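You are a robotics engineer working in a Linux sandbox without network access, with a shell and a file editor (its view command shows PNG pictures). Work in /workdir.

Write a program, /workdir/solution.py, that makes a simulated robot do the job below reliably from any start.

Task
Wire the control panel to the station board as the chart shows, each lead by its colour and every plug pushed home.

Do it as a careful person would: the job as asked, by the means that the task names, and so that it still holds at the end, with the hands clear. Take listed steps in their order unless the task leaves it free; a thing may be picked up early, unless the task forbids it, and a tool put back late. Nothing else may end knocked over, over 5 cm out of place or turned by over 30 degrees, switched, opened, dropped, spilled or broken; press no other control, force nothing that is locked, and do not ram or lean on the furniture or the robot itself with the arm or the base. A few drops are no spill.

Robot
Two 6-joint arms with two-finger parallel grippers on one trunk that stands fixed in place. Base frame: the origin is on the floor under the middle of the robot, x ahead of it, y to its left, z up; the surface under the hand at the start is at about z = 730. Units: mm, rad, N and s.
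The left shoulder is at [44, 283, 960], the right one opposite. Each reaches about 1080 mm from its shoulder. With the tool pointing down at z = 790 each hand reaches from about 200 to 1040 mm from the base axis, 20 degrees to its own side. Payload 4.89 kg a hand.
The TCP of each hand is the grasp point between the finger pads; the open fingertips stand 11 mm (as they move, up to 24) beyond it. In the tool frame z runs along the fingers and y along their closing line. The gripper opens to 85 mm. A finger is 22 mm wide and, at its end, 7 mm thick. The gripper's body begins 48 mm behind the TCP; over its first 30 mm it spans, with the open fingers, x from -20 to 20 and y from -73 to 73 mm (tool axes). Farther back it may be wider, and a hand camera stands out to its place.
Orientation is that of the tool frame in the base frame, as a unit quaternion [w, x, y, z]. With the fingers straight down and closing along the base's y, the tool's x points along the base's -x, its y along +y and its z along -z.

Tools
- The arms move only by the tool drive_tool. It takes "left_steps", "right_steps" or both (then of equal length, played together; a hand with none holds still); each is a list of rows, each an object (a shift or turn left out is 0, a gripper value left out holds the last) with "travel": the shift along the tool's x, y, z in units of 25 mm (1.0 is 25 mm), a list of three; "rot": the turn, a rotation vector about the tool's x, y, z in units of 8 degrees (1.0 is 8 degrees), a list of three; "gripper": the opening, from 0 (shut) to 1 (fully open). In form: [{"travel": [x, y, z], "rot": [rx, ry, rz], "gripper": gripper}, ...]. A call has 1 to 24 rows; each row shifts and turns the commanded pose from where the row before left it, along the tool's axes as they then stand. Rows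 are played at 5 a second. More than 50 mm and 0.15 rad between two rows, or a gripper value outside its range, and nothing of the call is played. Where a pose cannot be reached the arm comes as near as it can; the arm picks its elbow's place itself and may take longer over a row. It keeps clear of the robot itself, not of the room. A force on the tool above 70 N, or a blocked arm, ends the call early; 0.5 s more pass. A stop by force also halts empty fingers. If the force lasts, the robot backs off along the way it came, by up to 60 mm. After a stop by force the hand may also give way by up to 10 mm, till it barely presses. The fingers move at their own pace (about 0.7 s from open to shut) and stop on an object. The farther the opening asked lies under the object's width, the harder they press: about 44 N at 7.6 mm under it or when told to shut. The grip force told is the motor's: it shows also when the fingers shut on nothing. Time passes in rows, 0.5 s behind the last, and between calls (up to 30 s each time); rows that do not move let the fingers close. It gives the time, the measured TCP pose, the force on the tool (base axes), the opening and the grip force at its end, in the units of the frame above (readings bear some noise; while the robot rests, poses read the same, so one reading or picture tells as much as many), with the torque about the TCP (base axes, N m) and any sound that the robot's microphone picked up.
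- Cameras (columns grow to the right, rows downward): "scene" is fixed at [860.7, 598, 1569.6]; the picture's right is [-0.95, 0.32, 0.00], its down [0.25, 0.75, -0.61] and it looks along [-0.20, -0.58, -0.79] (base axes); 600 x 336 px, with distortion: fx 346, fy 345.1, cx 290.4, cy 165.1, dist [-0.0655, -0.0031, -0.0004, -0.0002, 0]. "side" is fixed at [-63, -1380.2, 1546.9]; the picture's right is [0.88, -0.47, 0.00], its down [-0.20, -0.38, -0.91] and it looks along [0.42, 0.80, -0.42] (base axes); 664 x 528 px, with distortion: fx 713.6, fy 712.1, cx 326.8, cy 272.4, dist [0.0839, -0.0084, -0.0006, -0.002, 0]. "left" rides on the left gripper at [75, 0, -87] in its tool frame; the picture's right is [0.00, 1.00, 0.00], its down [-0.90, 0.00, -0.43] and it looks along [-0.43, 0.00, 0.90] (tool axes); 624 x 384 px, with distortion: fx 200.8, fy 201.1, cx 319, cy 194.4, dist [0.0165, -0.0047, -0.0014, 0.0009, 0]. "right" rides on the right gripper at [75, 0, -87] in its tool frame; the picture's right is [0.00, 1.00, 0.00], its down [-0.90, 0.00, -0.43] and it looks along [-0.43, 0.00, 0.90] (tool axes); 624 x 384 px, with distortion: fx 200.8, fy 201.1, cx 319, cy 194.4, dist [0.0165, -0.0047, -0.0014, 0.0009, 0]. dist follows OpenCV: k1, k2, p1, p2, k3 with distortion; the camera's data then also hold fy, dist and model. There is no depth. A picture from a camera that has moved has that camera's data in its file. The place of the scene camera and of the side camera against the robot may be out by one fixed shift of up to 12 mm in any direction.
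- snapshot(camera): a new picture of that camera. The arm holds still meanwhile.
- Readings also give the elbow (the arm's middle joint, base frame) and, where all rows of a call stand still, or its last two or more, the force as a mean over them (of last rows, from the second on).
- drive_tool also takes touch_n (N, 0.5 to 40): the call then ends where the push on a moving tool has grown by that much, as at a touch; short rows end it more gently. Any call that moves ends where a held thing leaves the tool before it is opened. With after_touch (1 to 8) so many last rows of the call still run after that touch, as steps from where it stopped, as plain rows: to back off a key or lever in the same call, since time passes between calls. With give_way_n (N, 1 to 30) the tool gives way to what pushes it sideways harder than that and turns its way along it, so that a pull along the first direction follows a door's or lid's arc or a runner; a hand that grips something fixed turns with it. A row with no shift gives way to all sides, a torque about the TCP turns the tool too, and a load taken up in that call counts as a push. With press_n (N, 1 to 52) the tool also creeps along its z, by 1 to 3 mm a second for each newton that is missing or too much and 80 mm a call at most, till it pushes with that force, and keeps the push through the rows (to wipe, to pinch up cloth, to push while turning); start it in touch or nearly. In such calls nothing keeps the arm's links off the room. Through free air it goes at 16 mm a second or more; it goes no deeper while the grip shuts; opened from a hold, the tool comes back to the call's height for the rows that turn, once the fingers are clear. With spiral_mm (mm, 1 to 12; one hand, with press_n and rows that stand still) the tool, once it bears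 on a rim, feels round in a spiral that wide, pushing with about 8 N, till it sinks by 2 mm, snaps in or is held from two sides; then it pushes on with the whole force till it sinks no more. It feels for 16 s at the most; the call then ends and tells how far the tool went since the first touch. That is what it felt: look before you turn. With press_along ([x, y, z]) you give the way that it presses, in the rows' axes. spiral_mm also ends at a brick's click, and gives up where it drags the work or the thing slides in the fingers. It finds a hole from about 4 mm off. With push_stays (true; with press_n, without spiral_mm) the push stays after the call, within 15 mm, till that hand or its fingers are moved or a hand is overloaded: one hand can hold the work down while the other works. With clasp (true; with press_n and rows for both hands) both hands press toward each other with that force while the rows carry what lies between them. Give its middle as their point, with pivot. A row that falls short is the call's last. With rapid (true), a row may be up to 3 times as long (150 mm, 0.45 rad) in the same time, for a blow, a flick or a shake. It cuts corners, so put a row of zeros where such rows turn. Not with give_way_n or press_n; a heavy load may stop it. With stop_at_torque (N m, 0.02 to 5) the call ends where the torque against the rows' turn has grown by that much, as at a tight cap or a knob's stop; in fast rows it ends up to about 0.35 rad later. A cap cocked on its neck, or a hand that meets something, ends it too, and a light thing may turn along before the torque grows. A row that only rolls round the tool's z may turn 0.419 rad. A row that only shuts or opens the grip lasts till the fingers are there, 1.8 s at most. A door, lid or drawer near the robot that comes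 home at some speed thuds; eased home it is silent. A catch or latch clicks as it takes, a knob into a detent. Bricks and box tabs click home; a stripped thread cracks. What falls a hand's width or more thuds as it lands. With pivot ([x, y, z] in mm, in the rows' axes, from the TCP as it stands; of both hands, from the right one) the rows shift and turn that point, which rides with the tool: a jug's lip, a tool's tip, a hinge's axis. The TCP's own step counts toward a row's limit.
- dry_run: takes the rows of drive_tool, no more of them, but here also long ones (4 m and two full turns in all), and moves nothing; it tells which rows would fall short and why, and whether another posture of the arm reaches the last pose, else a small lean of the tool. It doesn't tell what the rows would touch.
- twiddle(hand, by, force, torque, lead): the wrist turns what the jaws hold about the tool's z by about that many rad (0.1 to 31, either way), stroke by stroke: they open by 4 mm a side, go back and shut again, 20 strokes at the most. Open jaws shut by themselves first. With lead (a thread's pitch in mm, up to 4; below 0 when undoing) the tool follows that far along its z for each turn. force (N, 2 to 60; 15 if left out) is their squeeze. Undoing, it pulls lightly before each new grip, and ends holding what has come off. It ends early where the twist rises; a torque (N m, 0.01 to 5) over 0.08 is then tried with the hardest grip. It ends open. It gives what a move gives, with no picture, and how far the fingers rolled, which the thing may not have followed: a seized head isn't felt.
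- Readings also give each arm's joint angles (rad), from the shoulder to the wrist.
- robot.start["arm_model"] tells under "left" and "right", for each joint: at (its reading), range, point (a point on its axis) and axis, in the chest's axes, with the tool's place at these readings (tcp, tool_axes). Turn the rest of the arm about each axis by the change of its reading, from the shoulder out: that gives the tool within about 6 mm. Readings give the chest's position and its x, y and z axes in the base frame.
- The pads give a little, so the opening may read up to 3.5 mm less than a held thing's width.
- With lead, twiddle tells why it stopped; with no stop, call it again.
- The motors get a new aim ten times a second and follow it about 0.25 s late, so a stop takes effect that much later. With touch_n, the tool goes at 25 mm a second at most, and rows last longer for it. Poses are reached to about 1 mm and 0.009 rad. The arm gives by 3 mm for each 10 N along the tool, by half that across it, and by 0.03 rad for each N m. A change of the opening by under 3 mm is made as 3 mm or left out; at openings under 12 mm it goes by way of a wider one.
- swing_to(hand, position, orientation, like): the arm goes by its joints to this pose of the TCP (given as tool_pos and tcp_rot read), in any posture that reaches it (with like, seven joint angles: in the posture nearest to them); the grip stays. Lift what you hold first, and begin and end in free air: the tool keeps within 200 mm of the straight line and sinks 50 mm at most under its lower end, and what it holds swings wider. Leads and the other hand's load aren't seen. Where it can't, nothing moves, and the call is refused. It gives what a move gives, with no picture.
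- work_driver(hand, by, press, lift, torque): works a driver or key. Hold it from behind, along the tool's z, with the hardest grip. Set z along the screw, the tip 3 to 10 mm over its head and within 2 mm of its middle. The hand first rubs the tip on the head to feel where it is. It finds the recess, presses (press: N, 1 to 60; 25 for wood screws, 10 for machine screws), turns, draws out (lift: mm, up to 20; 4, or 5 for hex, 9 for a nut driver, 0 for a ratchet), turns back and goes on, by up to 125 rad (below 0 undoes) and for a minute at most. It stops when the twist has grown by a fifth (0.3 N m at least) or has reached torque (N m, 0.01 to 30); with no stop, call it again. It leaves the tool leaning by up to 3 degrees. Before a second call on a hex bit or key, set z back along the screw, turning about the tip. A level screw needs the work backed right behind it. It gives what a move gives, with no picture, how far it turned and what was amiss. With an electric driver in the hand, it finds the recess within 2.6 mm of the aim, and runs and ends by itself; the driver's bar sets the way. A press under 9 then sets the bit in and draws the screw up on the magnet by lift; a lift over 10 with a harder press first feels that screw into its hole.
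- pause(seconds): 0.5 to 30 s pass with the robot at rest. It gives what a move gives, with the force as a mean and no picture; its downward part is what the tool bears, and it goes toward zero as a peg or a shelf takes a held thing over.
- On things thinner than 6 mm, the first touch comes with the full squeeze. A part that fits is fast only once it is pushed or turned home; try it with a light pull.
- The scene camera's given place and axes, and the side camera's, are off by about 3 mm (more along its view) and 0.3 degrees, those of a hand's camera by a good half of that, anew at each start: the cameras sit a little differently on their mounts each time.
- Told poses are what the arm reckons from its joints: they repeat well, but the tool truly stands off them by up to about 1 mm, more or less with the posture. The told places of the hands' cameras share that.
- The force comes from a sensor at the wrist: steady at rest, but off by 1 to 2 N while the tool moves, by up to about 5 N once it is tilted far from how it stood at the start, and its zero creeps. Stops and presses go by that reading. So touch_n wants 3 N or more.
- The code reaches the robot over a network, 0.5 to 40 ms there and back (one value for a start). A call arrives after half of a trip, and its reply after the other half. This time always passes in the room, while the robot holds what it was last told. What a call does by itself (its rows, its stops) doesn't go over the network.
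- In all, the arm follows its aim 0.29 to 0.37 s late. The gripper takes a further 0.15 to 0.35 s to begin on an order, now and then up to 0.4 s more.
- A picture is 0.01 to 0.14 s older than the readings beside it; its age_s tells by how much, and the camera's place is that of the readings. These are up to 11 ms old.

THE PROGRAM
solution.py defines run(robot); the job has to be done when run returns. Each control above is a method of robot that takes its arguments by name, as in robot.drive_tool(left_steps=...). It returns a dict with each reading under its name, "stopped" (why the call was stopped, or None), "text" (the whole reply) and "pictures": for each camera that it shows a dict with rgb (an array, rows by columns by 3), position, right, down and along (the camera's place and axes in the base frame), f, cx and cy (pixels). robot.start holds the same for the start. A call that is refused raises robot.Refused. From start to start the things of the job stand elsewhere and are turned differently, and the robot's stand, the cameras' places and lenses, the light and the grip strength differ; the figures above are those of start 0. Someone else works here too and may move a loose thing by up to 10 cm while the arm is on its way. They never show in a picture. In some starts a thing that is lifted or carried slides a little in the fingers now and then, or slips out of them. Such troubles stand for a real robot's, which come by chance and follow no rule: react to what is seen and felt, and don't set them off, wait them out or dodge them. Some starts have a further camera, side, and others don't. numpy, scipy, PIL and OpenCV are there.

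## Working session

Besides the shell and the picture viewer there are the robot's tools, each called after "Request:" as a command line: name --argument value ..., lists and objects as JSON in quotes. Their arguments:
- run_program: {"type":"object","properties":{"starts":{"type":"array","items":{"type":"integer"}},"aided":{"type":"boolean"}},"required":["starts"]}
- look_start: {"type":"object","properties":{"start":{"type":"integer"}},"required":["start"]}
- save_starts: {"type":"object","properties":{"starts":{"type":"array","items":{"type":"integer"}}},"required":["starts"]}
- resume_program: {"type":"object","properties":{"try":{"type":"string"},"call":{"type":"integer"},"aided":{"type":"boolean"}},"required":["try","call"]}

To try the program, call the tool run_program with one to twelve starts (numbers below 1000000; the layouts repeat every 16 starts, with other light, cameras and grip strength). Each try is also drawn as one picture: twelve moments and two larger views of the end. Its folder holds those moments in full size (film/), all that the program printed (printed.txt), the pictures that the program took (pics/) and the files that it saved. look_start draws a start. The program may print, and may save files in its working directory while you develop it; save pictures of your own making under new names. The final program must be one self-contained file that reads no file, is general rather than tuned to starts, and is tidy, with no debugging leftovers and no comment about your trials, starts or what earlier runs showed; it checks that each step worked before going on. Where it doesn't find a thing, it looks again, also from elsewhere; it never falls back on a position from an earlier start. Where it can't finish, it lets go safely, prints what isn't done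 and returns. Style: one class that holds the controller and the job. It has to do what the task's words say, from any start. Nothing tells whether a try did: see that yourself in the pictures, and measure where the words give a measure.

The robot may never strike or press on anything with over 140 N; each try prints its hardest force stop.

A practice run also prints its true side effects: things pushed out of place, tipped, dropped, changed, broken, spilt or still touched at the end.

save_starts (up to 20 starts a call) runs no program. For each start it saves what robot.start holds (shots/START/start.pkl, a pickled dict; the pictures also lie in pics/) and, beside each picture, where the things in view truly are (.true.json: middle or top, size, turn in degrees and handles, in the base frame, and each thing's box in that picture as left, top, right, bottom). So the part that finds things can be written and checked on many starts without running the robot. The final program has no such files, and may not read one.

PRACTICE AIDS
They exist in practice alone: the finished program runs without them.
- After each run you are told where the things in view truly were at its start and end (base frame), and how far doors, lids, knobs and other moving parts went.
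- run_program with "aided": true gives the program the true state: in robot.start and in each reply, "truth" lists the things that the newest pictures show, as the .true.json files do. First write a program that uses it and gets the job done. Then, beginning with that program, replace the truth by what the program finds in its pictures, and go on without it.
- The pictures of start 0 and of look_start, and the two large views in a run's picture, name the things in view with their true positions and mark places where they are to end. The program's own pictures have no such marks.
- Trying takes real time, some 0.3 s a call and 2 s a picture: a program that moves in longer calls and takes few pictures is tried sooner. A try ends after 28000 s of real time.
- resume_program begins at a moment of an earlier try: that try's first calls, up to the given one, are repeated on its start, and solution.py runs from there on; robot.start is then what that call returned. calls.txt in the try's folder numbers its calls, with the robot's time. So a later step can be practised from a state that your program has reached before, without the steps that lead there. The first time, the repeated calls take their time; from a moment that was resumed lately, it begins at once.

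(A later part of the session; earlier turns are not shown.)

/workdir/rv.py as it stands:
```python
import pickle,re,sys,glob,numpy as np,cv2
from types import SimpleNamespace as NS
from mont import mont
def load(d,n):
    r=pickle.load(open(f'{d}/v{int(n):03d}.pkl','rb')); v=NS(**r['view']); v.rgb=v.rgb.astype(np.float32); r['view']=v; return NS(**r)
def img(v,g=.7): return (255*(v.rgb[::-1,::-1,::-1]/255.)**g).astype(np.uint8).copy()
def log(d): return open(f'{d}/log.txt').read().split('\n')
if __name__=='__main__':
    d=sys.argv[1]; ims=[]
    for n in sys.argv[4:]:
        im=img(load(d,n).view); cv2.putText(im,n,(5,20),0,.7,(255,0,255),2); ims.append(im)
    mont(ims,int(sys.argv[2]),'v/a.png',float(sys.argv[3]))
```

```bash
cd /workdir && sed -n 780,1149p main.py; cat debug.py; cat build.sh; cat summ.py
```

```text
    def loose_plugs(self, scenes):
        """The loose plugs in the scenes, each with its socket; places that keep failing are passed over."""
        loose = []
        for lead in range(LEADS):
            sockets = self.open_sockets(lead)
            plugs = distinct([plug for scene in scenes for plug in scene.plugs if plug.lead == lead])
            plugs = sorted((plug for plug in plugs if self.times_tried(lead, plug.place) < 3),
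                           key=lambda plug: plug.misfit + 0.12 * self.times_tried(lead, plug.place))[:len(sockets)]
            distances = np.array([[np.sum((plug.place - socket.place) ** 2) for socket in sockets] for plug in plugs])
            for k, number in zip(*linear_sum_assignment(distances.reshape(len(plugs), len(sockets)))):
                plugs[k].socket = sockets[number]
            loose += plugs
        return loose

    def search(self):
        """Look for the loose plugs, from further places while one is missing; gives them and each hand's scene."""
        scenes = [self.scan(hand, 1.5) for hand in HANDS]
        for place, hand in product(((70, 290, 200), (170, 70, 210)), HANDS):
            if len(self.loose_plugs(scenes)) == len(self.open_sockets()):
                break
            self.travel(hand, self.lookout(hand, *place))
            scenes.append(self.scan(hand, 1.5))
            self.retire(hand)
        return self.loose_plugs(scenes), dict(zip(HANDS, scenes))

    def urgency(self, plug, loose):
        """Lower for a plug that should go in sooner: before other cords cover it, and without covering others."""
        socket, box = plug.socket, plug.socket.box
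        outward = box.left * HANDS[socket.hand]
        cost = (max(socket.tries - 3, 0) + 1.5 * covered(plug)
                + 0.003 * ((plug.place - box.foot) @ (outward - box.normal)))
        for other in loose:
            if other.lead == plug.lead and other is not plug:
                cost += 0.7 * (self.to_edge(other.place) < min(50, self.to_edge(plug.place)))
            elif other is not plug and other.socket.box is box:
                cost += (ramp((other.place - socket.place) @ outward, 45, 0)
                         * ramp((box.foot - other.place) @ box.normal, 260, 60) * 1.5)
        return cost

    def look_closely(self, hand, plug, lean):
        """Hover over a plug and find it again from there, or None."""
        for _ in range(3):
            above = np.r_[(plug.place + heading(plug.yaw) * 10)[:2], self.table_z[hand] + HOVER]
            if not self.travel(hand, self.within_turn(hand, make_pose(above, plug.yaw, 0.0, lean)), 30):
                return None
            found = [other for other in self.scan(hand, 0.8, reach=(-95, 45, 75)).plugs if other.lead == plug.lead]
            if not found:
                return None
            earlier = plug
            plug = min(found, key=lambda other: np.linalg.norm(other.place - earlier.place) + 60 * other.misfit)
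            if np.linalg.norm(plug.place - earlier.place) < 15 and abs(wrap(plug.yaw - earlier.yaw)) < 0.4:
                return plug
        return None

    # ------------------------------------------------------------ taking and laying down

    def plan_grip(self, hand, plug, lean):
        """The best way to take a lying plug clear of what is around it, or None."""
        blocks = self.fixtures() + self.obstacles(plug.scene, plug.place)
        yaw = self.within_turn(hand, make_pose(plug.place, plug.yaw, 0.0, lean))[3]
        options = []
        for roll, opening, gap, shift in product(np.radians([0, 6, -6, 12, -12]), (30, 25, 21), (2.0, 5.0), (-4, -9)):
            pose = make_pose(plug.place + heading(plug.yaw) * (shift + 10 * lean), yaw, roll, lean)
            axes = axes_of(pose)
            corner = FINGER_WIDTH / 2 * abs(axes[2, 0]) + (opening / 2 + 7) * abs(axes[2, 1])
            depth = (PLUG_WIDTH / 2 - gap - corner) / -axes[2, 2]
            pose = shifted(pose, axes[:, 2] * (depth - FINGERTIP))
            rise = PLUG_WIDTH / 2 * (np.cos(roll) + abs(np.sin(roll)) - 1)
            room = clearance(pose[:3] + hand_outline(opening) @ axes.T, blocks)
            if depth + rise < -1 or room < 2 or not self.reaches(hand, pose):
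                continue
            beside = ramp(cords_near(plug, shift, PLUG_LENGTH, opening / 2 + 3), 4, 20)
            cost = (abs(roll) * 4 + (30 - opening) * 0.08 + (-4 - shift) * 0.15 + 0.5 * max(3 - depth - rise, 0)
                    + 0.6 * max(5 - room, 0) + 6 * covered(plug, shift) + (gap < 4) * 2.5 * beside)
            options.append(SimpleNamespace(cost=cost, action=self.plug_in, pose=pose, opening=opening,
                                           held=axes.T @ (plug.place + UP * rise - pose[:3]) * [1, 0, 1]))
        return min(options, key=lambda grip: grip.cost, default=None)

    def come_down(self, hand, pose, opening, force=8.0):
        """Come straight down to a pose, or till the fingers meet something; gives how far above it they stay."""
        above = shifted(pose, UP * (self.table_z[hand] + HOVER - pose[2]))
        if self.travel(hand, above, opening):
            self.feel(hand, (pose - self.aim[hand])[:3], force)
        return np.linalg.norm((self.measured(hand) - pose)[:3])

    def holds(self, hand):
        return self.state[hand + '_grip_force'] > 5 and self.width(hand) > 1.5

    def holds_plug(self, hand):
        return abs(self.width(hand) - PLUG_WIDTH) < 1.6

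    def take(self, hand, grip):
        """Come down over a plug, grip it and lift it; tells whether the fingers hold it and nothing else."""
        if self.come_down(hand, grip.pose, grip.opening) > 4:
            return False
        self.set_opening(hand, 0)
        grip.held += axes_of(grip.pose).T @ (grip.pose - self.measured(hand))[:3] * [1, 0, 1]
        return self.holds_plug(hand) and not self.feel(hand, UP * CARRY, 12.0) and self.holds_plug(hand)

    def let_go(self, hand):
        """Lay down what the fingers hold, open them and rise."""
        if self.holds(hand):
            drop = self.aim[hand][2] - (self.table_z[hand] + FINGERTIP + 3)
            if drop > 3:
                self.feel(hand, -UP * drop, 6.0)
            self.set_opening(hand, self.width(hand) + 12)
        rise = self.table_z[hand] + HOVER - self.aim[hand][2]
        if rise > 5:
            self.move(hand, shifted(self.aim[hand], UP * rise))

    def retire(self, hand):
        self.let_go(hand)
        self.travel(hand, self.lookout(hand), FULL_OPENING)

    def way_across(self, start, end, box, height):
        """Poses from over one pose to over another, at a height, keeping off the boxes' fronts."""
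        start, end = [shifted(pose, UP * (height - pose[2])) for pose in (start, end)]
        clear = [shifted(pose, -box.normal * max(55 + (pose[:3] - box.foot) @ box.normal, 0)) for pose in (start, end)]
        return [start, *clear, end]

    # ------------------------------------------------------------ making room for the fingers

    def plan_slide(self, hand, plug):
        """Where to press on a lying plug with the shut fingertips, and where to slide it to; or None."""
        box, others = self.boxes[hand], self.obstacles(plug.scene, plug.place)
        top = plug.place + UP * PLUG_WIDTH / 2
        lean = self.lean_for(hand, top, box.yaw)
        poses = [tip_pose(top + box.left * left - box.normal * back, box.yaw, lean)
                 for left, back in product((0, 6, -6), (0, 2, 4, 6, 9))]
        outline = hand_outline(0) @ axes_of(poses[0]).T
        start = next((pose for pose in poses if clearance(pose[:3] + outline, self.fixtures() + others) > 3), None)
        if start is None or covered(plug) > 0.5:
            return None

        def worth(shift):
            way = np.outer((0.25, 0.5, 0.75, 1.0), shift)
            if clearance(start[:3] + way[:, None] + outline, self.fixtures()) < 3:
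                return -np.inf
            apart = 2 * clearance(plug.place + way[1:], others) if others else np.inf
            return min(self.room(plug.place + shift), apart) - 0.1 * np.linalg.norm(shift)

        shift = max((way * length for way in COMPASS for length in (25, 40, 60)), key=worth)
        return SimpleNamespace(cost=1.6, action=self.slide, pose=start, shift=shift) if worth(shift) > 0 else None

    def slide(self, socket, plan):
        hand = socket.hand
        if 2 < self.come_down(hand, shifted(plan.pose, -UP * 6), 0, 4.0) < 10:
            self.move(hand, shifted(self.aim[hand], plan.shift), step=3.0, firm=True, press_n=6.0)
            self.aim[hand][:3] = self.measured(hand)[:3]

    def find_pinch(self, hand, lead, scene, points, end):
        """Where a cord can be pinched nearest to its end: the pose and the length of cord up to there, or None."""
        blocks = self.fixtures() + [plug_block(plug.place, plug.yaw) for plug in scene.plugs]
        others = scene.points[scene.others[lead] > 0.5]
        lengths = along_cord(points, end)
        for k in np.argsort(lengths)[::4]:
            course = 35 < lengths[k] < CORD_LENGTH / 2 and cord_course(points, points[k])
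            if not course or self.times_tried(lead, course[0]) or np.any(np.linalg.norm(others - course[0], axis=1) < 18):
                continue
            for yaw in (course[1], course[1] + np.pi):
                pose = self.within_turn(hand, make_pose(course[0] + UP * (FINGERTIP - CORD_WIDTH / 2), yaw))
                if self.reaches(hand, pose) and clearance(pose[:3] + hand_outline(24) @ axes_of(pose).T, blocks) > 5:
                    return pose, lengths[k]
        return None

    def plan_draw(self, socket, scene, end=None):
        """Where to pinch a cord, and where to take it so that its loose end comes into the open; or None.

        Without a place for that end, the last that shows of the cord is taken for it.
        """
        mate = next(other for other in self.sockets if other.lead == socket.lead and other is not socket)
        points = cord_points(scene, socket.lead)
        if len(points) < 20:
            return None
        if end is None:
            end = points[np.argmax(along_cord(points, mate.place))]
        pinch = self.find_pinch(socket.hand, socket.lead, scene, points, end)
        if pinch is None:
            return None
        pose, length = pinch

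        def worth(way):
            goal = end + way * (length + DRAW)
            slack = CORD_LENGTH - 60 - length - np.linalg.norm(goal - mate.place)
            return (self.room(end + way * DRAW) + 2 * min(self.room(goal) - 35, slack, 0)
                    - 0.1 * np.linalg.norm(goal - pose[:3]))

        goal = end + max(COMPASS, key=worth) * (length + DRAW)
        plan = SimpleNamespace(cost=2.4, action=self.draw, pose=pose, shift=(goal - pose[:3]) * [1, 1, 0])
        return plan if self.room(goal) > 20 else None

    def draw(self, socket, plan):
        hand = socket.hand
        self.tried.append((socket.lead, plan.pose[:3]))
        if 1 < self.come_down(hand, shifted(plan.pose, -UP * 4), 24, 4.0) < 7:
            self.set_opening(hand, 0)
            if self.holds(hand) and self.width(hand) < 1.6 * CORD_WIDTH and not self.feel(hand, UP * 20, 8.0):
                self.feel(hand, plan.shift, 5.0)

    # ------------------------------------------------------------ plugging in

    def socket_lean(self, socket):
        return self.lean_for(socket.hand, socket.place - socket.box.normal * PLUG_LENGTH / 2, socket.box.yaw)

    def socket_pose(self, socket, lean, held):
        """The pose in which a plug, held with its middle at held in the tool's axes, is home."""
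        box = socket.box
        pose = make_pose(socket.place - box.normal * PLUG_LENGTH / 2, box.yaw, 0.0, lean)
        return shifted(pose, (np.median(box.offsets, 0) if box.offsets else 0) - axes_of(pose) @ held)

    def plug_in(self, socket, grip):
        """Take a plug, carry it to its socket and push it in; where the hole isn't found, carry it back."""
        hand, box = socket.hand, socket.box
        if not self.take(hand, grip):
            return
        home = self.socket_pose(socket, grip.pose[5], grip.held)
        ready = shifted(home, -box.normal * (PIN + STANDOFF))
        if self.move(hand, *self.way_across(self.aim[hand], ready, box, ready[2] + 20), ready, step=25.0):
            since, resting = len(self.sounds), self.force(hand)
            if self.find_hole(hand, box, resting, since):
                socket.home = self.push_home(hand, box, resting, since, GRIP_HOLDS)
                socket.doubtful = not socket.home
                if socket.home:
                    known = np.median(box.offsets, 0) if box.offsets else 0
                    box.offsets.append(known + (self.measured(hand) - home)[:3])
                self.set_opening(hand, 26)
                return
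            self.move(hand, shifted(self.aim[hand], box.normal * ((ready - self.aim[hand])[:3] @ box.normal)), step=4.0)
            socket.doubtful = not self.holds_plug(hand)
        if self.holds(hand):
            spot = make_pose(grip.pose[:3], grip.pose[3], 0.0, grip.pose[5])
            self.move(hand, *self.way_across(self.aim[hand], spot, box, ready[2] + 20)[:-1], step=25.0)

    def find_hole(self, hand, box, resting, since):
        """Touch the box with the pin, and poke around that spot till the pin sinks in."""
        for _ in range(3):
            if not self.holds_plug(hand):
                return False
            self.feel(hand, box.normal * (STANDOFF + PIN), 4.0, step=0.7)
            contact = self.aim[hand]
            if not self.move(hand, shifted(contact, box.normal * POKE), step=2.0, firm=True):
                return False
            if (resting - self.force(hand)) @ box.normal > 4 or self.heard('snap', since):
                break
        spots = [POKE_PITCH * (box.left * column * 0.87 + UP * (row + column % 2 / 2))
                 for column, row in product(range(-3, 4), range(-4, 4))]
        spots.sort(key=lambda spot: np.hypot(spot @ box.left * (1.7 if box.offsets else 1.05), spot[2]))

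        def sunk():
            return (self.measured(hand) - contact)[:3] @ box.normal

        def poke(spot):
            clear = [shifted(self.aim[hand], -box.normal * (POKE + 4)), shifted(contact, spot - box.normal * 4)]
            return (self.move(hand, *clear, step=10.0) and self.holds_plug(hand)
                    and self.move(hand, shifted(contact, spot + box.normal * POKE), step=2.5, firm=True))

        depths = [sunk()]
        for spot in spots[1:POKES]:
            if self.heard('snap', since) or max(depths) > min(*depths, 0.4) + 1.2:
                break
            if not poke(spot):
                return False
            depths.append(sunk())
        deepest = int(np.argmax(depths))
        return self.heard('snap', since) or (max(depths) > min(*depths, 0.4) + 1.2
                                             and (deepest == len(depths) - 1 or poke(spots[deepest])))

    def push_home(self, hand, box, resting, since, most):
        """Push straight on, step by step, till the plug has snapped in and sits firm; then ease off."""
        for _ in range(9):
            push = (resting - self.force(hand)) @ box.normal
            if push > (SEATING_FORCE if self.heard('snap', since) else most):
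                break
            yielded = (self.measured(hand) - self.aim[hand])[:3]
            sideways = yielded - box.normal * (yielded @ box.normal)
            if not self.move(hand, shifted(self.aim[hand], box.normal * 2.5 + sideways * 0.7), step=1.5, firm=True):
                break
        self.move(hand, make_pose(self.measured(hand)[:3], *self.aim[hand][3:]), firm=True)
        return self.heard('snap', since)

    def press_from_behind(self, socket):
        """Settle a doubt: straddle the plug's tail and push on its shoulders; an empty socket gives no resistance."""
        hand, box = socket.hand, socket.box
        home = shifted(self.socket_pose(socket, self.socket_lean(socket), [0, 0, FINGERTIP - 5]),
                       -box.normal * (PLUG_LENGTH + FINGER_WIDTH) / 2)
        socket.doubtful = False
        if self.come_down(hand, shifted(home, -box.normal * (PIN + 4)), 26) < 4:
            self.set_opening(hand, 9)
            since, resting = len(self.sounds), self.force(hand)
            socket.home = self.feel(hand, box.normal * (PIN + 9), 5.0, step=1.5) and (
                self.push_home(hand, box, resting, since, MOST_FORCE)
                or abs((self.measured(hand) - home)[:3] @ box.normal) < 3)
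            self.move(hand, shifted(self.aim[hand], -box.normal * 4))
            self.set_opening(hand, 26)
        self.retire(hand)

    def inspect(self, hand):
        """Look at the plugs in a hand's box; those that don't show in their lead's colour are in doubt."""
        box = self.boxes[hand]
        self.travel(hand, self.facing(box, 10, 40 * HANDS[hand], 170, 20), FULL_OPENING)
        points = grid(np.mean(box.places, 0), box.normal, box.left, np.arange(-80.0, -14), np.arange(-150.0, 150))
        maps, _ = lead_maps(self.look(hand), points, True, self.hues, 1.0)
        for socket in self.sockets:
            if socket.box is box and socket.home:
                body = np.linalg.norm(points - socket.place + box.normal * (PLUG_LENGTH - 5), axis=-1) < 4
                socket.doubtful |= maps[socket.lead][body].mean() < 0.25
        self.retire(hand)

    # ------------------------------------------------------------ the whole job

    def choose_plan(self, sighted, scene):
        """Look closely at a plug and choose between taking, sliding and drawing it; what failed before goes last."""
        socket, hand = sighted.socket, sighted.socket.hand
        lean, failed = self.socket_lean(socket), self.times_tried(sighted.lead, sighted.place)
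        self.tried.append((sighted.lead, sighted.place))
        plug = self.look_closely(hand, sighted, lean)
        if plug is None:
            return None
        grip = self.plan_grip(hand, plug, lean)
        if grip:
            grip.cost -= 0.3 * socket.tries
        plans = [grip, self.plan_slide(hand, plug), self.plan_draw(socket, scene, plug.place)]
        plans = sorted(filter(None, plans), key=lambda plan: plan.cost)
        return plans[failed % len(plans)] if plans else None

    def settle_doubts(self):
        for socket in self.sockets:
            if socket.doubtful:
                self.press_from_behind(socket)

    def wire(self):
        """Work on the open sockets till each has its plug or has had all its tries."""
        while any(socket.tries < TRIES for socket in self.open_sockets()):
            loose, scenes = self.search()
            plug = min((plug for plug in loose if plug.socket.tries < TRIES),
                       key=lambda plug: self.urgency(plug, loose), default=None)
            socket = plug.socket if plug else min(self.open_sockets(), key=lambda socket: socket.tries)
            scene = scenes[socket.hand]
            plan = self.choose_plan(plug, scene) if plug else self.plan_draw(socket, scene)
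            if plan:
                plan.action(socket, plan)
            socket.tries += 1
            self.retire(socket.hand)
            self.settle_doubts()
            if not self.open_sockets():
                for hand in HANDS:
                    self.inspect(hand)
                self.settle_doubts()

    def describe(self, socket):
        hue = self.hues[socket.lead]
        colour = 'black' if hue is None else COLOUR_NAMES[min(COLOUR_NAMES, key=lambda known: hue_gap(known, hue))]
        return f'the {colour} lead is not home in the {socket.box.name}'

    def run(self):
        try:
            self.survey()
            self.wire()
        except Exception as reason:
            print('Stopped:', reason)
            for hand in HANDS:
                self.let_go(hand)
        if not self.sockets:
            print('Not done: no lead is plugged in')
        for socket in self.open_sockets():
            print('Not done:', self.describe(socket))


def run(robot):
    Wiring(robot).run()


# ======================= DEBUG (development only)
import pickle as _pk
_Base = Wiring
def _r(x, n=1): return np.round(np.asarray(x, float), n).tolist()
def _nm(self, lead):
    h = self.hues[lead]
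    return 'black' if h is None else COLOUR_NAMES[min(COLOUR_NAMES, key=lambda k: hue_gap(k, h))]
class Wiring(_Base):
    n = 0; calls = 0; stat = ''; peak = 0; since = 0
    def log(self, *a):
        with open('log.txt', 'a') as f: print('%6.1f c%d' % (self.state['time_s'], self.calls), *a, file=f)
    def drive(self, hand, rows, **o):
        ok = super().drive(hand, rows, **o)
        self.calls += (len(rows) + 23) // 24
        extra = [l for l in self.state['text'].split('\n') if not l.startswith(('left_', 'right_', 'chest', 'time', 'stops so far', 'left joints', 'right joints'))]
        p = self.measured(hand)
        if not self.heard('snap', self.since): self.peak = max(self.peak, -self.force(hand)[0])
        if 'left the tool' in self.state['text']: self.stat += ' SLIP'
        if 'passed its limit' in self.state['text']: self.log('NOTE', 'FORCESTOP')
        self.log('  ', hand[0], len(rows), list(o), _r(p[:3]), _r(np.degrees(p[3:]), 0), 'F', self.state[hand + '_force'], 'w', self.width(hand), extra or '')
        return ok
    def look(self, hand):
        v = super().look(hand); self.calls += 1; self.n += 1
        d = dict(vars(v)); d['rgb'] = v.rgb.astype(np.uint8)
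        _pk.dump(dict(view=d, hand=hand, aim=self.aim[hand], meas=self.measured(hand), table_z=dict(self.table_z), boxes=self.boxes, edges=self.edges, hues=self.hues, sockets=self.sockets, column=self.column), open('v%03d.pkl' % self.n, 'wb'))
        self.log('look', self.n, hand)
        return v
    def survey(self):
        super().survey()
        self.log('SURVEY table', self.table_z, self.edges, _r([h or -1 for h in self.hues]))
        for b in self.boxes.values(): self.log(b.name, _r(b.foot), _r(np.degrees(b.yaw), 2), b.width, _r(b.places[0]), _r(b.places[-1]))
        self.log([(_nm(self, s.lead), s.box.name, _r(s.place[1], 0)) for s in self.sockets])
    def show(self, l):
        self.log('LOOSE %d/%d' % (len(l), len(self.open_sockets())), ' '.join('%s%s(%d,%d,%d,%.2f)' % (_nm(self, p.lead)[:3], p.socket.hand[0].upper(), *p.place[:2], np.degrees(p.yaw), p.misfit) for p in l))
    def plan_grip(self, hand, plug, lean):
        g = super().plan_grip(hand, plug, lean)
        self.log('GRIP', _r(plug.place), _r(np.degrees(plug.yaw)), _r(plug.misfit, 2), g and (_r(g.cost, 2), _r(g.pose[:3]), _r(np.degrees(g.pose[3:])), g.opening, _r(g.held)))
        self.stat += ' nogrip' if g is None else ' c%.1f' % g.cost
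        return g
    def push_home(self, hand, box, resting, since, most):
        self.peak = -self.force(hand)[0]; self.since = since; r = super().push_home(hand, box, resting, since, most)
        self.log('PUSH', r); self.stat += ' f%d%s' % (self.peak, '' if r else 'X')
        return r
    def take(self, hand, grip):
        r = super().take(hand, grip)
        if not r: self.stat += ' takeX(w%.0f)' % self.width(hand)
        return r
    def slide(self, socket, plan):
        super().slide(socket, plan); self.stat += ' slide(%d,%d)' % tuple(plan.shift[:2]); self.done(socket)
    def draw(self, socket, plan):
        self.log('DRAW', _r(plan.pose), _r(plan.shift)); super().draw(socket, plan)
        self.stat += ' draw(w%.1f)' % self.width(socket.hand); self.done(socket)
    def plan_draw(self, socket, scene, end=None):
        r = super().plan_draw(socket, scene, end)
        if end is None: self.stat = ' blind'; r or self.done(socket)
        return r
    def plug_in(self, socket, grip):
        super().plug_in(socket, grip); self.done(socket)
    def done(self, s):
        self.log('RESULT', _nm(self, s.lead), s.box.name, s.home, self.stat, _r(s.box.offsets[-1]) if s.home else '')
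    def choose_plan(self, plug, scene):
        s = plug.socket; self.log('WIRE', _nm(self, plug.lead), s.box.name); self.stat = ''
        r = super().choose_plan(plug, scene)
        if not r: self.stat += ' noplan'; self.done(s)
        return r
    def press_from_behind(self, socket):
        self.stat = ''; super().press_from_behind(socket)
        self.log('NOTE', 'press', _nm(self, socket.lead), socket.box.name, socket.home, self.stat)
    def search(self):
        n = self.n; r = super().search(); self.show(r[0])
        if self.n > n + 2: self.log('NOTE', 'search', self.n - n, '%d/%d' % (len(r[0]), len(self.open_sockets())))
        return r
    def wire(self):
        try: super().wire()
        except Exception:
            import traceback; traceback.print_exc(file=__import__('sys').stdout); raise
    def run(self):
        super().run()
        print('home', sum(s.home for s in self.sockets), 'tries', sum(s.tries for s in self.sockets), 't', self.state['time_s'], 'sounds', [s[7:] for s in self.sounds if s != 'heard: snap'])
    def find_hole(self, hand, box, resting, since):
        if self.trouble == 'drop' and self.rng.random() < 0.3:
            self.set_opening(hand, 30); self.set_opening(hand, 0); self.stat += ' DROP'
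        c = self.calls; r = super().find_hole(hand, box, resting, since)
        self.log('HOLE', r, 'pokes', (self.calls - c) // 2); self.stat += ' p%d%s' % ((self.calls - c) // 2, '' if r else 'X')
        return r
    trouble = None; rng = np.random.default_rng()
#!/bin/sh
cd /workdir && cat main.py debug.py > solution.py && python -c "import solution"
import sys,re
from rv import log
for d in sys.argv[1:]:
    o=[]
    for l in log(d):
        m=re.match(r'\s*([\d.]+) c\d+ RESULT (\w+) (\w+) (\w+) *([^\[]*)(\[.*)?',l)
        if m: o.append('%s%s%s %s'%('' if m[4]=='True' else '@%d!'%float(m[1]),m[2][:3],m[3][0].upper(),m[5].strip().replace('c0.0 ','').replace('p1 ','')))
        m=re.match(r'\s*([\d.]+) c\d+ NOTE (.*)',l)
        if m: o.append('@%d<%s>'%(float(m[1]),m[2]))
    print(d.split('start')[1],'|'.join(o))
```

```bash
cd /workdir && cp main.py solution.py && cp main.py main_v2.py && cat x1.py && cat resume.py && cat rv.py && cat seg.py && cat off.py && ls runs && python summ.py runs/017_*
```

```text
def run(robot):
    w = resumed(robot, '/workdir/runs/017_start64/v011.pkl')
    hand = 'right'; box = w.boxes[hand]
    w.aim[hand] = w.measured(hand); w.aim[hand][3:] = [box.yaw, 0, 0]
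    way = np.array([-38.6, 10.3, 0])
    for k in range(8):
        w.move(hand, shifted(w.aim[hand], way * .15), step=3.01, firm=True, press_n=6)
        print(_r(w.force(hand), 0), _r(w.measured(hand)[:3]), w.width(hand), w.state['stopped']); w.look(hand)

# ======================= RESUME harness (development only)
def resumed(robot, path):
    r = _pk.load(open(path, 'rb'))
    w = Wiring.__new__(Wiring)
    st = dict(robot.start); st.setdefault('arm_model', {h: {'point': [[0, 0, 0]]} for h in HANDS})
    class R:
        start = st
        def __getattr__(self, k): return getattr(robot, k)
    w.__init__(R())
    w.column = r['column']; w.table_z = r['table_z']; w.boxes = r['boxes']; w.edges = r['edges']; w.hues = r['hues']; w.sockets = r['sockets']
    w.aim[r['hand']] = r['aim']
    for s in w.sockets: s.__dict__.setdefault('doubtful', False); s.__dict__.setdefault('tries', 0)
    return w
import pickle,re,sys,glob,numpy as np,cv2
from types import SimpleNamespace as NS
from mont import mont
def load(d,n):
    r=pickle.load(open(f'{d}/v{int(n):03d}.pkl','rb')); v=NS(**r['view']); v.rgb=v.rgb.astype(np.float32); r['view']=v; return NS(**r)
def img(v,g=.7): return (255*(v.rgb[::-1,::-1,::-1]/255.)**g).astype(np.uint8).copy()
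def log(d): return open(f'{d}/log.txt').read().split('\n')
if __name__=='__main__':
    d=sys.argv[1]; ims=[]
    for n in sys.argv[4:]:
        im=img(load(d,n).view); cv2.putText(im,n,(5,20),0,.7,(255,0,255),2); ims.append(im)
    mont(ims,int(sys.argv[2]),'v/a.png',float(sys.argv[3]))
import sys,re
from rv import log
d=sys.argv[1]
for rng in sys.argv[2:]:
    a,b=map(float,rng.split('-'))
    for l in log(d):
        if l and a<=float(l[:7])<=b:
            l=re.sub(r"; the commanded pose is now the measured one|stopped in row | \((left|right) hand\)|np.float64",'',l).replace(', ',',').replace('-0.0','0').replace('.0,',',').replace('.0]',']')
            print(' '.join(l.split())[:230])
    print()
import importlib,sys,glob,pickle,numpy as np,cv2
from rv import load
def fake(M,r):
    w=M.Wiring.__new__(M.Wiring)
    w.table_z=r.table_z; w.boxes=r.boxes; w.edges=r.edges; w.hues=r.hues; w.sockets=r.sockets; w.column=r.column; w.aim={r.hand:r.aim}
    w.look=lambda h: r.view; w.tried=[]
    for s in w.sockets:
        for k,v in (('doubtful',False),('tries',0)): s.__dict__.setdefault(k,v)
    return w
def views(d):
    for f in sorted(glob.glob(d+'/v*.pkl')):
        n=int(f[-7:-4]); r=load(d,n)
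        if r.sockets and r.aim[2]>805: yield n,r
def scan(M,r):
    w=fake(M,r)
    return w.scan(r.hand,1.5) if r.aim[2]>900 else w.scan(r.hand,0.8,reach=(-95,45,75))
002_start0
003_start0
004_start0
005_start0
006_start16
006_start17
006_start18
006_start19
006_start20
006_start21
006_start22
006_start23
007_start24
007_start25
007_start27
007_start29
008_start0
009_start32
009_start34
009_start35
010_start34
011_start32
011_start33
011_start34
011_start35
012_start36
012_start37
012_start38
012_start39
012_start40
012_start41
012_start42
012_start43
012_start44
012_start45
012_start46
012_start47
013_start41
014_start41
015_start48
015_start49
015_start54
015_start55
015_start57
015_start59
016_start57
017_start64
017_start66
017_start73
017_start75
018_start64
64 @63<FORCESTOP>|@63!redB nogrip slide(-38,10)|redB c1.7 p3 f10|@130!bluB c0.9 DROP p0X|@147<press blue board False >|bluB c0.4 f8|yelP p3 f17|yelB f8|@278!greP c0.4 DROP p0X|@297<press green panel False >|@327!greP c0.5 f37X|@351<press green panel True  f21>|@374!bluP c0.5 DROP p0X|@392<press blue panel False >|@399!bluP noplan|@411!bluP noplan|@424!bluP noplan|@447<search 6 4/5>|blaP f14|@496<search 6 3/4>|redP f14|@547<search 6 2/3>|blaB f13|@596<search 6 1/2>|greB p2 f14|@644<search 6 0/1>|@658!bluP blind draw(w2.8)|@683<search 6 0/1>|@689!bluP blind draw(w24.4)|@707<search 6 0/1>|@722!bluP blind draw(w3.2)|@742<search 5 1/1>|@744!bluP noplan|@757<search 5 1/1>|@759!bluP noplan|@773<search 5 1/1>|@774!bluP noplan
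66 bluP c0.4 f16|greP c0.5 f14|@134!bluB c0.4 DROP p0X|@151<press blue board False >|bluB c0.4 f21|@203!yelB c0.2 DROP p0X|@220<press yellow board False >|yelB c0.4 f10|redB f15|blaP f9|yelP f11|blaB c0.4 p2 f17|greB f17|@439!redP DROP p0X|@456<press red panel False >|redP c0.4 f23
73 @61!yelB nogrip slide(-57,15)|@87!bluP DROP p0X|@104<press blue panel False >|@125!bluP c0.5 DROP p0X|@142<press blue panel False >|@155!bluP c0.5 slide(-12,21)|bluP c0.5 f15|@212!redP c0.4 DROP p0X|@229<press red panel False >|redP c1.2 f16|redB f17|yelP p2 f22|yelB c0.6 f13|@382!bluB DROP p0X|@399<press blue board False >|@416!bluB c0.4 DROP p0X|@433<press blue board False >|@446!bluB c0.4 slide(-51,29)|@467!bluB DROP p0X|@484<press blue board False >|greP c0.5 f16|blaP f17|@570!blaB DROP p0X|@589<press black board False >|blaB f8|@632!bluB c0.4 draw(w2.4)|greB f13|@682!bluB c6.5 draw(w24.1)|bluB c6.5 f21|@751<press blue board True  SLIP f50X>
75 @65!yelP c0.5 DROP p0X|@83<press yellow panel False >|yelP c0.4 p3 f18|@137!redP nogrip slide(-51,29)|redP c0.5 f10|@193!redB c0.5 DROP p0X|@211<press red board False >|redB c0.5 f10|@264!bluP DROP p0X|@281<press blue panel False >|@286<search 3 7/7>|bluP c1.2 f19|blaB f18|yelB f17|greP c1.1 f20|blaP f10|greB f14|@492!bluB nogrip slide(-60,0)|@515!bluB DROP p0X|@532<press blue board False >|@550!bluB nogrip draw(w2.9)|@568<search 4 1/1>|@578!bluB c1.2 takeX(w14)|@591<search 4 1/1>|@608!bluB c0.5 draw(w4.0)|@626<search 4 1/1>|@635!bluB c0.9 takeX(w14)|@656<search 6 0/1>|@656!bluB blind|@671<search 6 0/1>|@671!bluB blind|@686<search 6 0/1>|@686!bluB blind|@701<search 6 0/1>|@701!bluB blind
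```

```bash
cd /workdir && python seg.py runs/017_start64 50-64 && python seg.py runs/017_start75 545-660 | grep -v "^[0-9.]* c[0-9]* [lr] " 
```

```text
51.4 c31 r 15 [] [724.5,-211.9,816.8] [-93,0,0] F [0.1,-1.1,1.2] w 30.0
51.4 c32 look 11 right
51.4 c32 GRIP [727.6,-199.9,736.9] -94.9 0.0 None
56.0 c33 r 15 [] [727.9,-200,817.3] [0,0,0] F [1,-1.7,1] w 0.0
59.1 c34 r 13 ['touch_n'] [727.6,-200.1,767.8] [0,0,0] F [-0.7,-0.2,1.6] w 0.0 ["13: the force on the tool changed by as much as was asked; the commanded pose now lies on the row's line,as far along as the tool got"]
63.0 c35 NOTE FORCESTOP
63.0 c35 r 15 ['press_n'] [688.9,-190.5,766.9] [0,0,0] F [1.2,-0.3,0.3] w 0.0 ['15: the force on the tool passed its limit at 70 N (the readings are from after the stop)']
63.0 c35 RESULT red board False nogrip slide(-38,10)

550.7 c322 RESULT blue board False nogrip draw(w2.9)
561.0 c327 look 58 left
561.0 c328 look 59 right
563.2 c330 look 60 left
566.8 c333 look 61 right
568.8 c334 LOOSE 1/1 bluR(705,-170,-35,0.24)
568.8 c334 NOTE search 4 1/1
568.8 c334 WIRE blue board
570.6 c336 look 62 right
570.6 c336 GRIP [717,-178.8,737] -36.4 0.28 (1.25,[709.7,-173.5,759.5],[-36.4,0,0],30,[-9,0,22.5])
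578.2 c340 RESULT blue board False c1.2 takeX(w14)
584.2 c345 look 63 left
584.2 c346 look 64 right
586.4 c348 look 65 left
590.0 c351 look 66 right
591.9 c352 LOOSE 1/1 bluR(708,-173,-37,0.33)
591.9 c352 NOTE search 4 1/1
591.9 c352 WIRE blue board
594.0 c354 look 67 right
594.0 c354 GRIP [705,-170.5,737] -37.2 0.32 (0.5,[701.9,-168.1,759.5],[-37.2,0,0],30,[-4,0,22.5])
594.0 c354 DRAW [662.1,-128.8,754.5,2.3,0,0] [-47.9,49.3,0]
608.8 c360 RESULT blue board False c0.5 draw(w4.0)
618.4 c365 look 68 left
618.4 c366 look 69 right
620.6 c368 look 70 left
624.2 c371 look 71 right
626.1 c372 LOOSE 1/1 bluR(716,-173,-36,0.08)
626.1 c372 NOTE search 4 1/1
626.1 c372 WIRE blue board
628.1 c374 look 72 right
628.1 c374 GRIP [714.6,-171,737] -35.7 0.12 (0.91,[711.4,-168.7,759.5],[-35.7,0,0],30,[-4,0,22.5])
635.9 c378 RESULT blue board False c0.9 takeX(w14)
641.8 c383 look 73 left
641.8 c384 look 74 right
644.0 c386 look 75 left
647.6 c389 look 76 right
650.9 c392 look 77 left
654.2 c395 look 78 right
656.0 c396 LOOSE 0/1
656.0 c396 NOTE search 6 0/1
656.0 c396 RESULT blue board False blind
657.0 c398 look 79 left
657.0 c399 look 80 right
659.3 c401 look 81 left
```

```bash
cd /workdir && ls runs/017_start64 | grep -v '^v[0-9]' ; cat runs/017_start64/printed.txt; grep -h "FORCESTOP" -A1 runs/015_*/log.txt | cut -c1-220; head -50 runs/017_start64/calls.txt | cut -c1-200
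```

```text
calls.txt
film
film.png
log.txt
pics
printed.txt
solution.py
Not done: the blue lead is not home in the panel
home 9 tries 22 t 776.9 sounds []
1 1.9 s drive_tool
2 3.6 s drive_tool
3 3.7 s snapshot
4 6.1 s drive_tool
5 6.1 s snapshot
6 8.2 s drive_tool
7 11.6 s drive_tool
8 12.9 s drive_tool
9 14.8 s drive_tool
10 17.1 s drive_tool
11 17.1 s snapshot
12 19.9 s drive_tool
13 23.2 s drive_tool
14 24.5 s drive_tool
15 27.1 s drive_tool
16 29.7 s drive_tool
17 29.7 s snapshot
18 31.2 s drive_tool
19 31.2 s snapshot
20 33.8 s drive_tool
21 36.3 s drive_tool
22 36.3 s snapshot
23 37.8 s drive_tool
24 37.8 s snapshot
25 40.4 s drive_tool
26 43.1 s drive_tool
27 43.1 s snapshot
28 46.0 s drive_tool
29 46.1 s snapshot
30 46.9 s snapshot
31 51.4 s drive_tool
32 51.4 s snapshot
33 56.0 s drive_tool
34 59.1 s drive_tool
35 63.0 s drive_tool
36 64.4 s drive_tool
37 66.3 s drive_tool
38 66.3 s snapshot
39 67.1 s snapshot
40 71.8 s drive_tool
41 71.8 s snapshot
42 73.8 s drive_tool
43 77.1 s drive_tool
44 78.6 s drive_tool
45 81.3 s drive_tool
46 86.1 s drive_tool
47 88.7 s drive_tool
48 90.2 s drive_tool
49 91.5 s drive_tool
50 93.3 s drive_tool
```

```bash
cd /workdir && grep -H -B1 "passed its limit" runs/015_*/log.txt | cut -c1-260; grep -H "press_n" runs/01[5-8]_*/log.txt | cut -c1-200; cat runs/018_start64/printed.txt
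```

```text
runs/015_start57/log.txt-  56.5 c33    r 13 ['touch_n'] [789.9, -103.4, 767.7] [-0.0, -0.0, -0.0] F [-0.3, -0.2, 1.6] w 0.0 ["stopped in row 13 (right hand): the force on the tool changed by as much as was asked; the commanded pose now lies on the row's line, 
runs/015_start57/log.txt:  58.2 c34    r 17 [] [779.4, -100.7, 767.9] [-0.0, -0.0, -0.0] F [-0.6, 0.1, 1.6] w 0.0 ['stops so far: 1, the hardest at 70 N', 'stopped in row 6 (right hand): the force on the tool passed its limit at 70 N (the readings are from aft
--
runs/015_start57/log.txt-  97.8 c56    r 13 ['touch_n'] [783.9, -97.5, 767.8] [-1.0, 0.0, 0.0] F [-0.9, -0.6, 1.9] w 0.0 ['stops so far: 1, the hardest at 70 N', "stopped in row 13 (right hand): the force on the tool changed by as much as was asked; the comman
runs/015_start57/log.txt: 101.6 c57    r 18 [] [748.0, -61.7, 767.6] [-1.0, 0.0, 0.0] F [-1.5, 0.7, 3.8] w 0.0 ['stops so far: 2, the hardest at 70 N', 'stopped in row 17 (right hand): the force on the tool passed its limit at 70 N (the readings are from after
--
runs/015_start59/log.txt- 116.6 c65    l 13 ['touch_n'] [721.0, 279.1, 767.4] [-0.0, 0.0, -0.0] F [0.3, -0.5, 1.3] w 0.0 ["stopped in row 13 (left hand): the force on the tool changed by as much as was asked; the commanded pose now lies on the row's line, as f
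runs/015_start59/log.txt: 118.7 c66    l 13 [] [705.7, 288.1, 767.5] [-0.0, -0.0, 0.0] F [-0.3, -0.4, 0.3] w 0.0 ['stops so far: 1, the hardest at 70 N', 'stopped in row 8 (left hand): the force on the tool passed its limit at 70 N (the readings are from after
--
runs/015_start59/log.txt- 366.6 c209    l 13 ['touch_n'] [643.8, 462.5, 767.4] [-0.0, -0.0, 0.0] F [-0.2, 0.1, 1.6] w 0.0 ['stops so far: 1, the hardest at 70 N', "stopped in row 13 (left hand): the force on the tool changed by as much as was asked; the comman
runs/015_start59/log.txt: 369.4 c210    l 13 [] [644.7, 433.9, 767.7] [-0.0, 0.0, 0.0] F [-0.4, -0.2, 0.3] w 0.0 ['stops so far: 2, the hardest at 70 N', 'stopped in row 12 (left hand): the force on the tool passed its limit at 70 N (the readings are from afte
--
runs/015_start59/log.txt- 517.3 c296    r 13 ['touch_n'] [726.7, -218.8, 768.5] [-0.0, 0.0, 0.0] F [-0.2, -0.1, 1.4] w 0.0 ['stops so far: 2, the hardest at 70 N', "stopped in row 13 (right hand): the force on the tool changed by as much as was asked; the comm
runs/015_start59/log.txt: 519.9 c297    r 13 [] [702.7, -218.7, 768.5] [-0.0, 0.0, 0.0] F [-0.7, -0.1, 1.1] w 0.0 ['stops so far: 3, the hardest at 70 N', 'stopped in row 10 (right hand): the force on the tool passed its limit at 70 N (the readings are from af
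runs/016_start57/log.txt:  60.2 c5    r 5 ['press_n'] [783.3, -103.4, 767.8] [-0.0, 0.0, 0.0] F [3.1, 0.4, 5.7] w 0.0 
runs/016_start57/log.txt:  61.9 c6    r 5 ['press_n'] [773.3, -103.6, 767.7] [-0.0, 0.0, 0.0] F [3.4, -1.2, 5.6] w 0.0 
runs/016_start57/log.txt:  63.6 c7    r 5 ['press_n'] [763.3, -103.4, 767.8] [-0.0, 0.0, 0.0] F [3.0, -1.0, 5.4] w 0.0 
runs/016_start57/log.txt:  77.4 c13    r 5 ['press_n'] [763.8, -105.0, 767.7] [-0.0, -0.0, 0.0] F [2.4, -0.4, 5.0] w 0.0 
runs/016_start57/log.txt:  79.0 c14    r 5 ['press_n'] [753.5, -105.1, 767.8] [-0.0, -0.0, 0.0] F [2.8, -0.5, 5.6] w 0.0 
runs/016_start57/log.txt:  80.7 c15    r 5 ['press_n'] [743.2, -105.0, 767.9] [-0.0, -0.0, 0.0] F [3.7, -0.4, 5.6] w 0.0 
runs/016_start57/log.txt:  97.3 c23    r 5 ['press_n'] [741.6, -248.5, 767.7] [-0.0, -0.0, 0.0] F [3.0, -0.4, 5.9] w 0.0 
runs/016_start57/log.txt:  99.0 c24    r 5 ['press_n'] [731.0, -248.3, 767.6] [-0.0, -0.0, 0.0] F [3.7, -0.1, 6.9] w 0.0 
runs/016_start57/log.txt: 100.7 c25    r 5 ['press_n'] [721.2, -248.1, 767.7] [-0.0, -0.0, 0.0] F [3.6, -0.1, 6.2] w 0.0 
runs/016_start57/log.txt: 114.4 c31    r 5 ['press_n'] [726.7, -249.0, 767.6] [-0.0, -0.0, -0.0] F [-5.8, -0.2, 9.2] w 0.0 
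runs/016_start57/log.txt: 116.1 c32    r 5 ['press_n'] [736.4, -249.2, 767.8] [-0.0, -0.0, -0.0] F [-6.5, -0.9, 10.6] w 0.0 
runs/016_start57/log.txt: 117.7 c33    r 5 ['press_n'] [746.2, -249.1, 767.9] [-0.0, -0.0, -0.0] F [-6.1, -0.3, 11.0] w 0.0 
runs/016_start57/log.txt: 134.1 c41    r 6 ['press_n'] [669.4, -212.6, 767.8] [-0.0, 0.0, -0.0] F [-3.0, 0.2, 4.3] w 0.0 
runs/016_start57/log.txt: 136.0 c42    r 6 ['press_n'] [682.3, -212.6, 767.9] [-0.0, 0.0, -0.0] F [-2.6, 0.3, 4.2] w 0.0 
runs/016_start57/log.txt: 137.9 c43    r 6 ['press_n'] [697.1, -213.0, 767.9] [-0.0, 0.0, -0.0] F [-0.5, -0.1, 0.6] w 0.0 
runs/016_start57/log.txt: 152.2 c49    r 6 ['press_n'] [700.8, -214.1, 767.8] [-0.0, 0.0, 0.0] F [2.3, 2.7, 5.7] w 0.0 
runs/016_start57/log.txt: 154.0 c50    r 6 ['press_n'] [691.4, -224.0, 767.7] [-0.0, 0.0, 0.0] F [1.6, 1.9, 4.6] w 0.0 
runs/016_start57/log.txt: 155.9 c51    r 6 ['press_n'] [681.5, -233.4, 767.8] [-0.0, 0.0, 0.0] F [2.7, 1.6, 6.4] w 0.0 
runs/016_start57/log.txt: 172.2 c59    r 6 ['press_n'] [587.4, -117.0, 768.1] [-1.0, -0.0, 0.0] F [2.3, -2.4, 5.6] w 0.0 
runs/016_start57/log.txt: 174.0 c60    r 6 ['press_n'] [577.8, -107.0, 767.8] [-1.0, -0.0, 0.0] F [1.4, -2.8, 5.9] w 0.0 
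runs/016_start57/log.txt: 175.9 c61    r 6 ['press_n'] [568.4, -97.6, 767.7] [-1.0, -0.0, 0.0] F [1.6, -3.6, 5.7] w 0.0 
runs/017_start64/log.txt:  63.0 c35    r 15 ['press_n'] [688.9, -190.5, 766.9] [-0.0, -0.0, -0.0] F [1.2, -0.3, 0.3] w 0.0 ['stopped in row 15 (right hand): the force on the tool passed its limit at 7
runs/017_start73/log.txt:  61.8 c35    r 21 ['press_n'] [729.2, -87.2, 767.2] [-0.0, -0.0, 0.0] F [3.4, -1.5, 6.2] w 0.0 
runs/017_start73/log.txt: 155.4 c88    l 10 ['press_n'] [741.8, 360.8, 767.5] [-0.0, -0.0, 0.0] F [3.1, -3.6, 8.3] w 0.0 
runs/017_start73/log.txt: 446.7 c261    r 22 ['press_n'] [728.1, -55.0, 767.5] [0.0, 0.0, 0.0] F [3.4, -2.1, 6.2] w 0.0 
runs/017_start75/log.txt: 137.2 c80    l 22 ['press_n'] [690.0, 296.6, 767.7] [-0.0, -0.0, 0.0] F [2.0, -2.2, 5.0] w 0.0 
runs/017_start75/log.txt: 492.6 c288    r 22 ['press_n'] [681.8, -215.1, 768.2] [0.0, 0.0, 0.0] F [2.7, 0.0, 5.4] w 0.0 
runs/018_start64/log.txt:  60.5 c1    r 3 ['press_n'] [723.6, -199.1, 767.6] [-0.0, -0.0, 0.0] F [3.7, -1.3, 6.2] w 0.0 
runs/018_start64/log.txt:  61.8 c3    r 3 ['press_n'] [717.2, -197.1, 767.8] [-0.0, -0.0, 0.0] F [2.4, -1.8, 5.0] w 0.0 
runs/018_start64/log.txt:  63.1 c5    r 3 ['press_n'] [711.5, -195.6, 767.9] [-0.0, -0.0, 0.0] F [2.6, -1.1, 5.7] w 0.0 
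runs/018_start64/log.txt:  64.5 c7    r 3 ['press_n'] [706.3, -194.3, 767.7] [-0.0, -0.0, 0.0] F [3.1, -1.3, 5.8] w 0.0 
runs/018_start64/log.txt:  65.8 c9    r 3 ['press_n'] [700.4, -192.8, 767.8] [-0.0, -0.0, 0.0] F [3.1, -0.8, 6.5] w 0.0 
runs/018_start64/log.txt:  67.1 c11    r 3 ['press_n'] [693.7, -191.1, 767.7] [-0.0, -0.0, 0.0] F [2.4, -1.2, 4.2] w 0.0 
runs/018_start64/log.txt:  68.5 c13    r 3 ['press_n'] [688.6, -189.5, 767.9] [-0.0, -0.0, 0.0] F [3.7, -1.9, 5.5] w 0.0 
runs/018_start64/log.txt:  69.8 c15    r 3 ['press_n'] [682.3, -187.6, 767.8] [-0.0, -0.0, 0.0] F [3.5, -1.7, 6.8] w 0.0 
[4.0, -1.0, 6.0] [723.6, -199.1, 767.6] 0.0 None
[2.0, -2.0, 5.0] [717.2, -197.1, 767.8] 0.0 None
[3.0, -1.0, 6.0] [711.5, -195.6, 767.9] 0.0 None
[3.0, -1.0, 6.0] [706.3, -194.3, 767.7] 0.0 None
[3.0, -1.0, 6.0] [700.4, -192.8, 767.8] 0.0 None
[2.0, -1.0, 4.0] [693.7, -191.1, 767.7] 0.0 None
[4.0, -2.0, 6.0] [688.6, -189.5, 767.9] 0.0 None
[4.0, -2.0, 7.0] [682.3, -187.6, 767.8] 0.0 None
```

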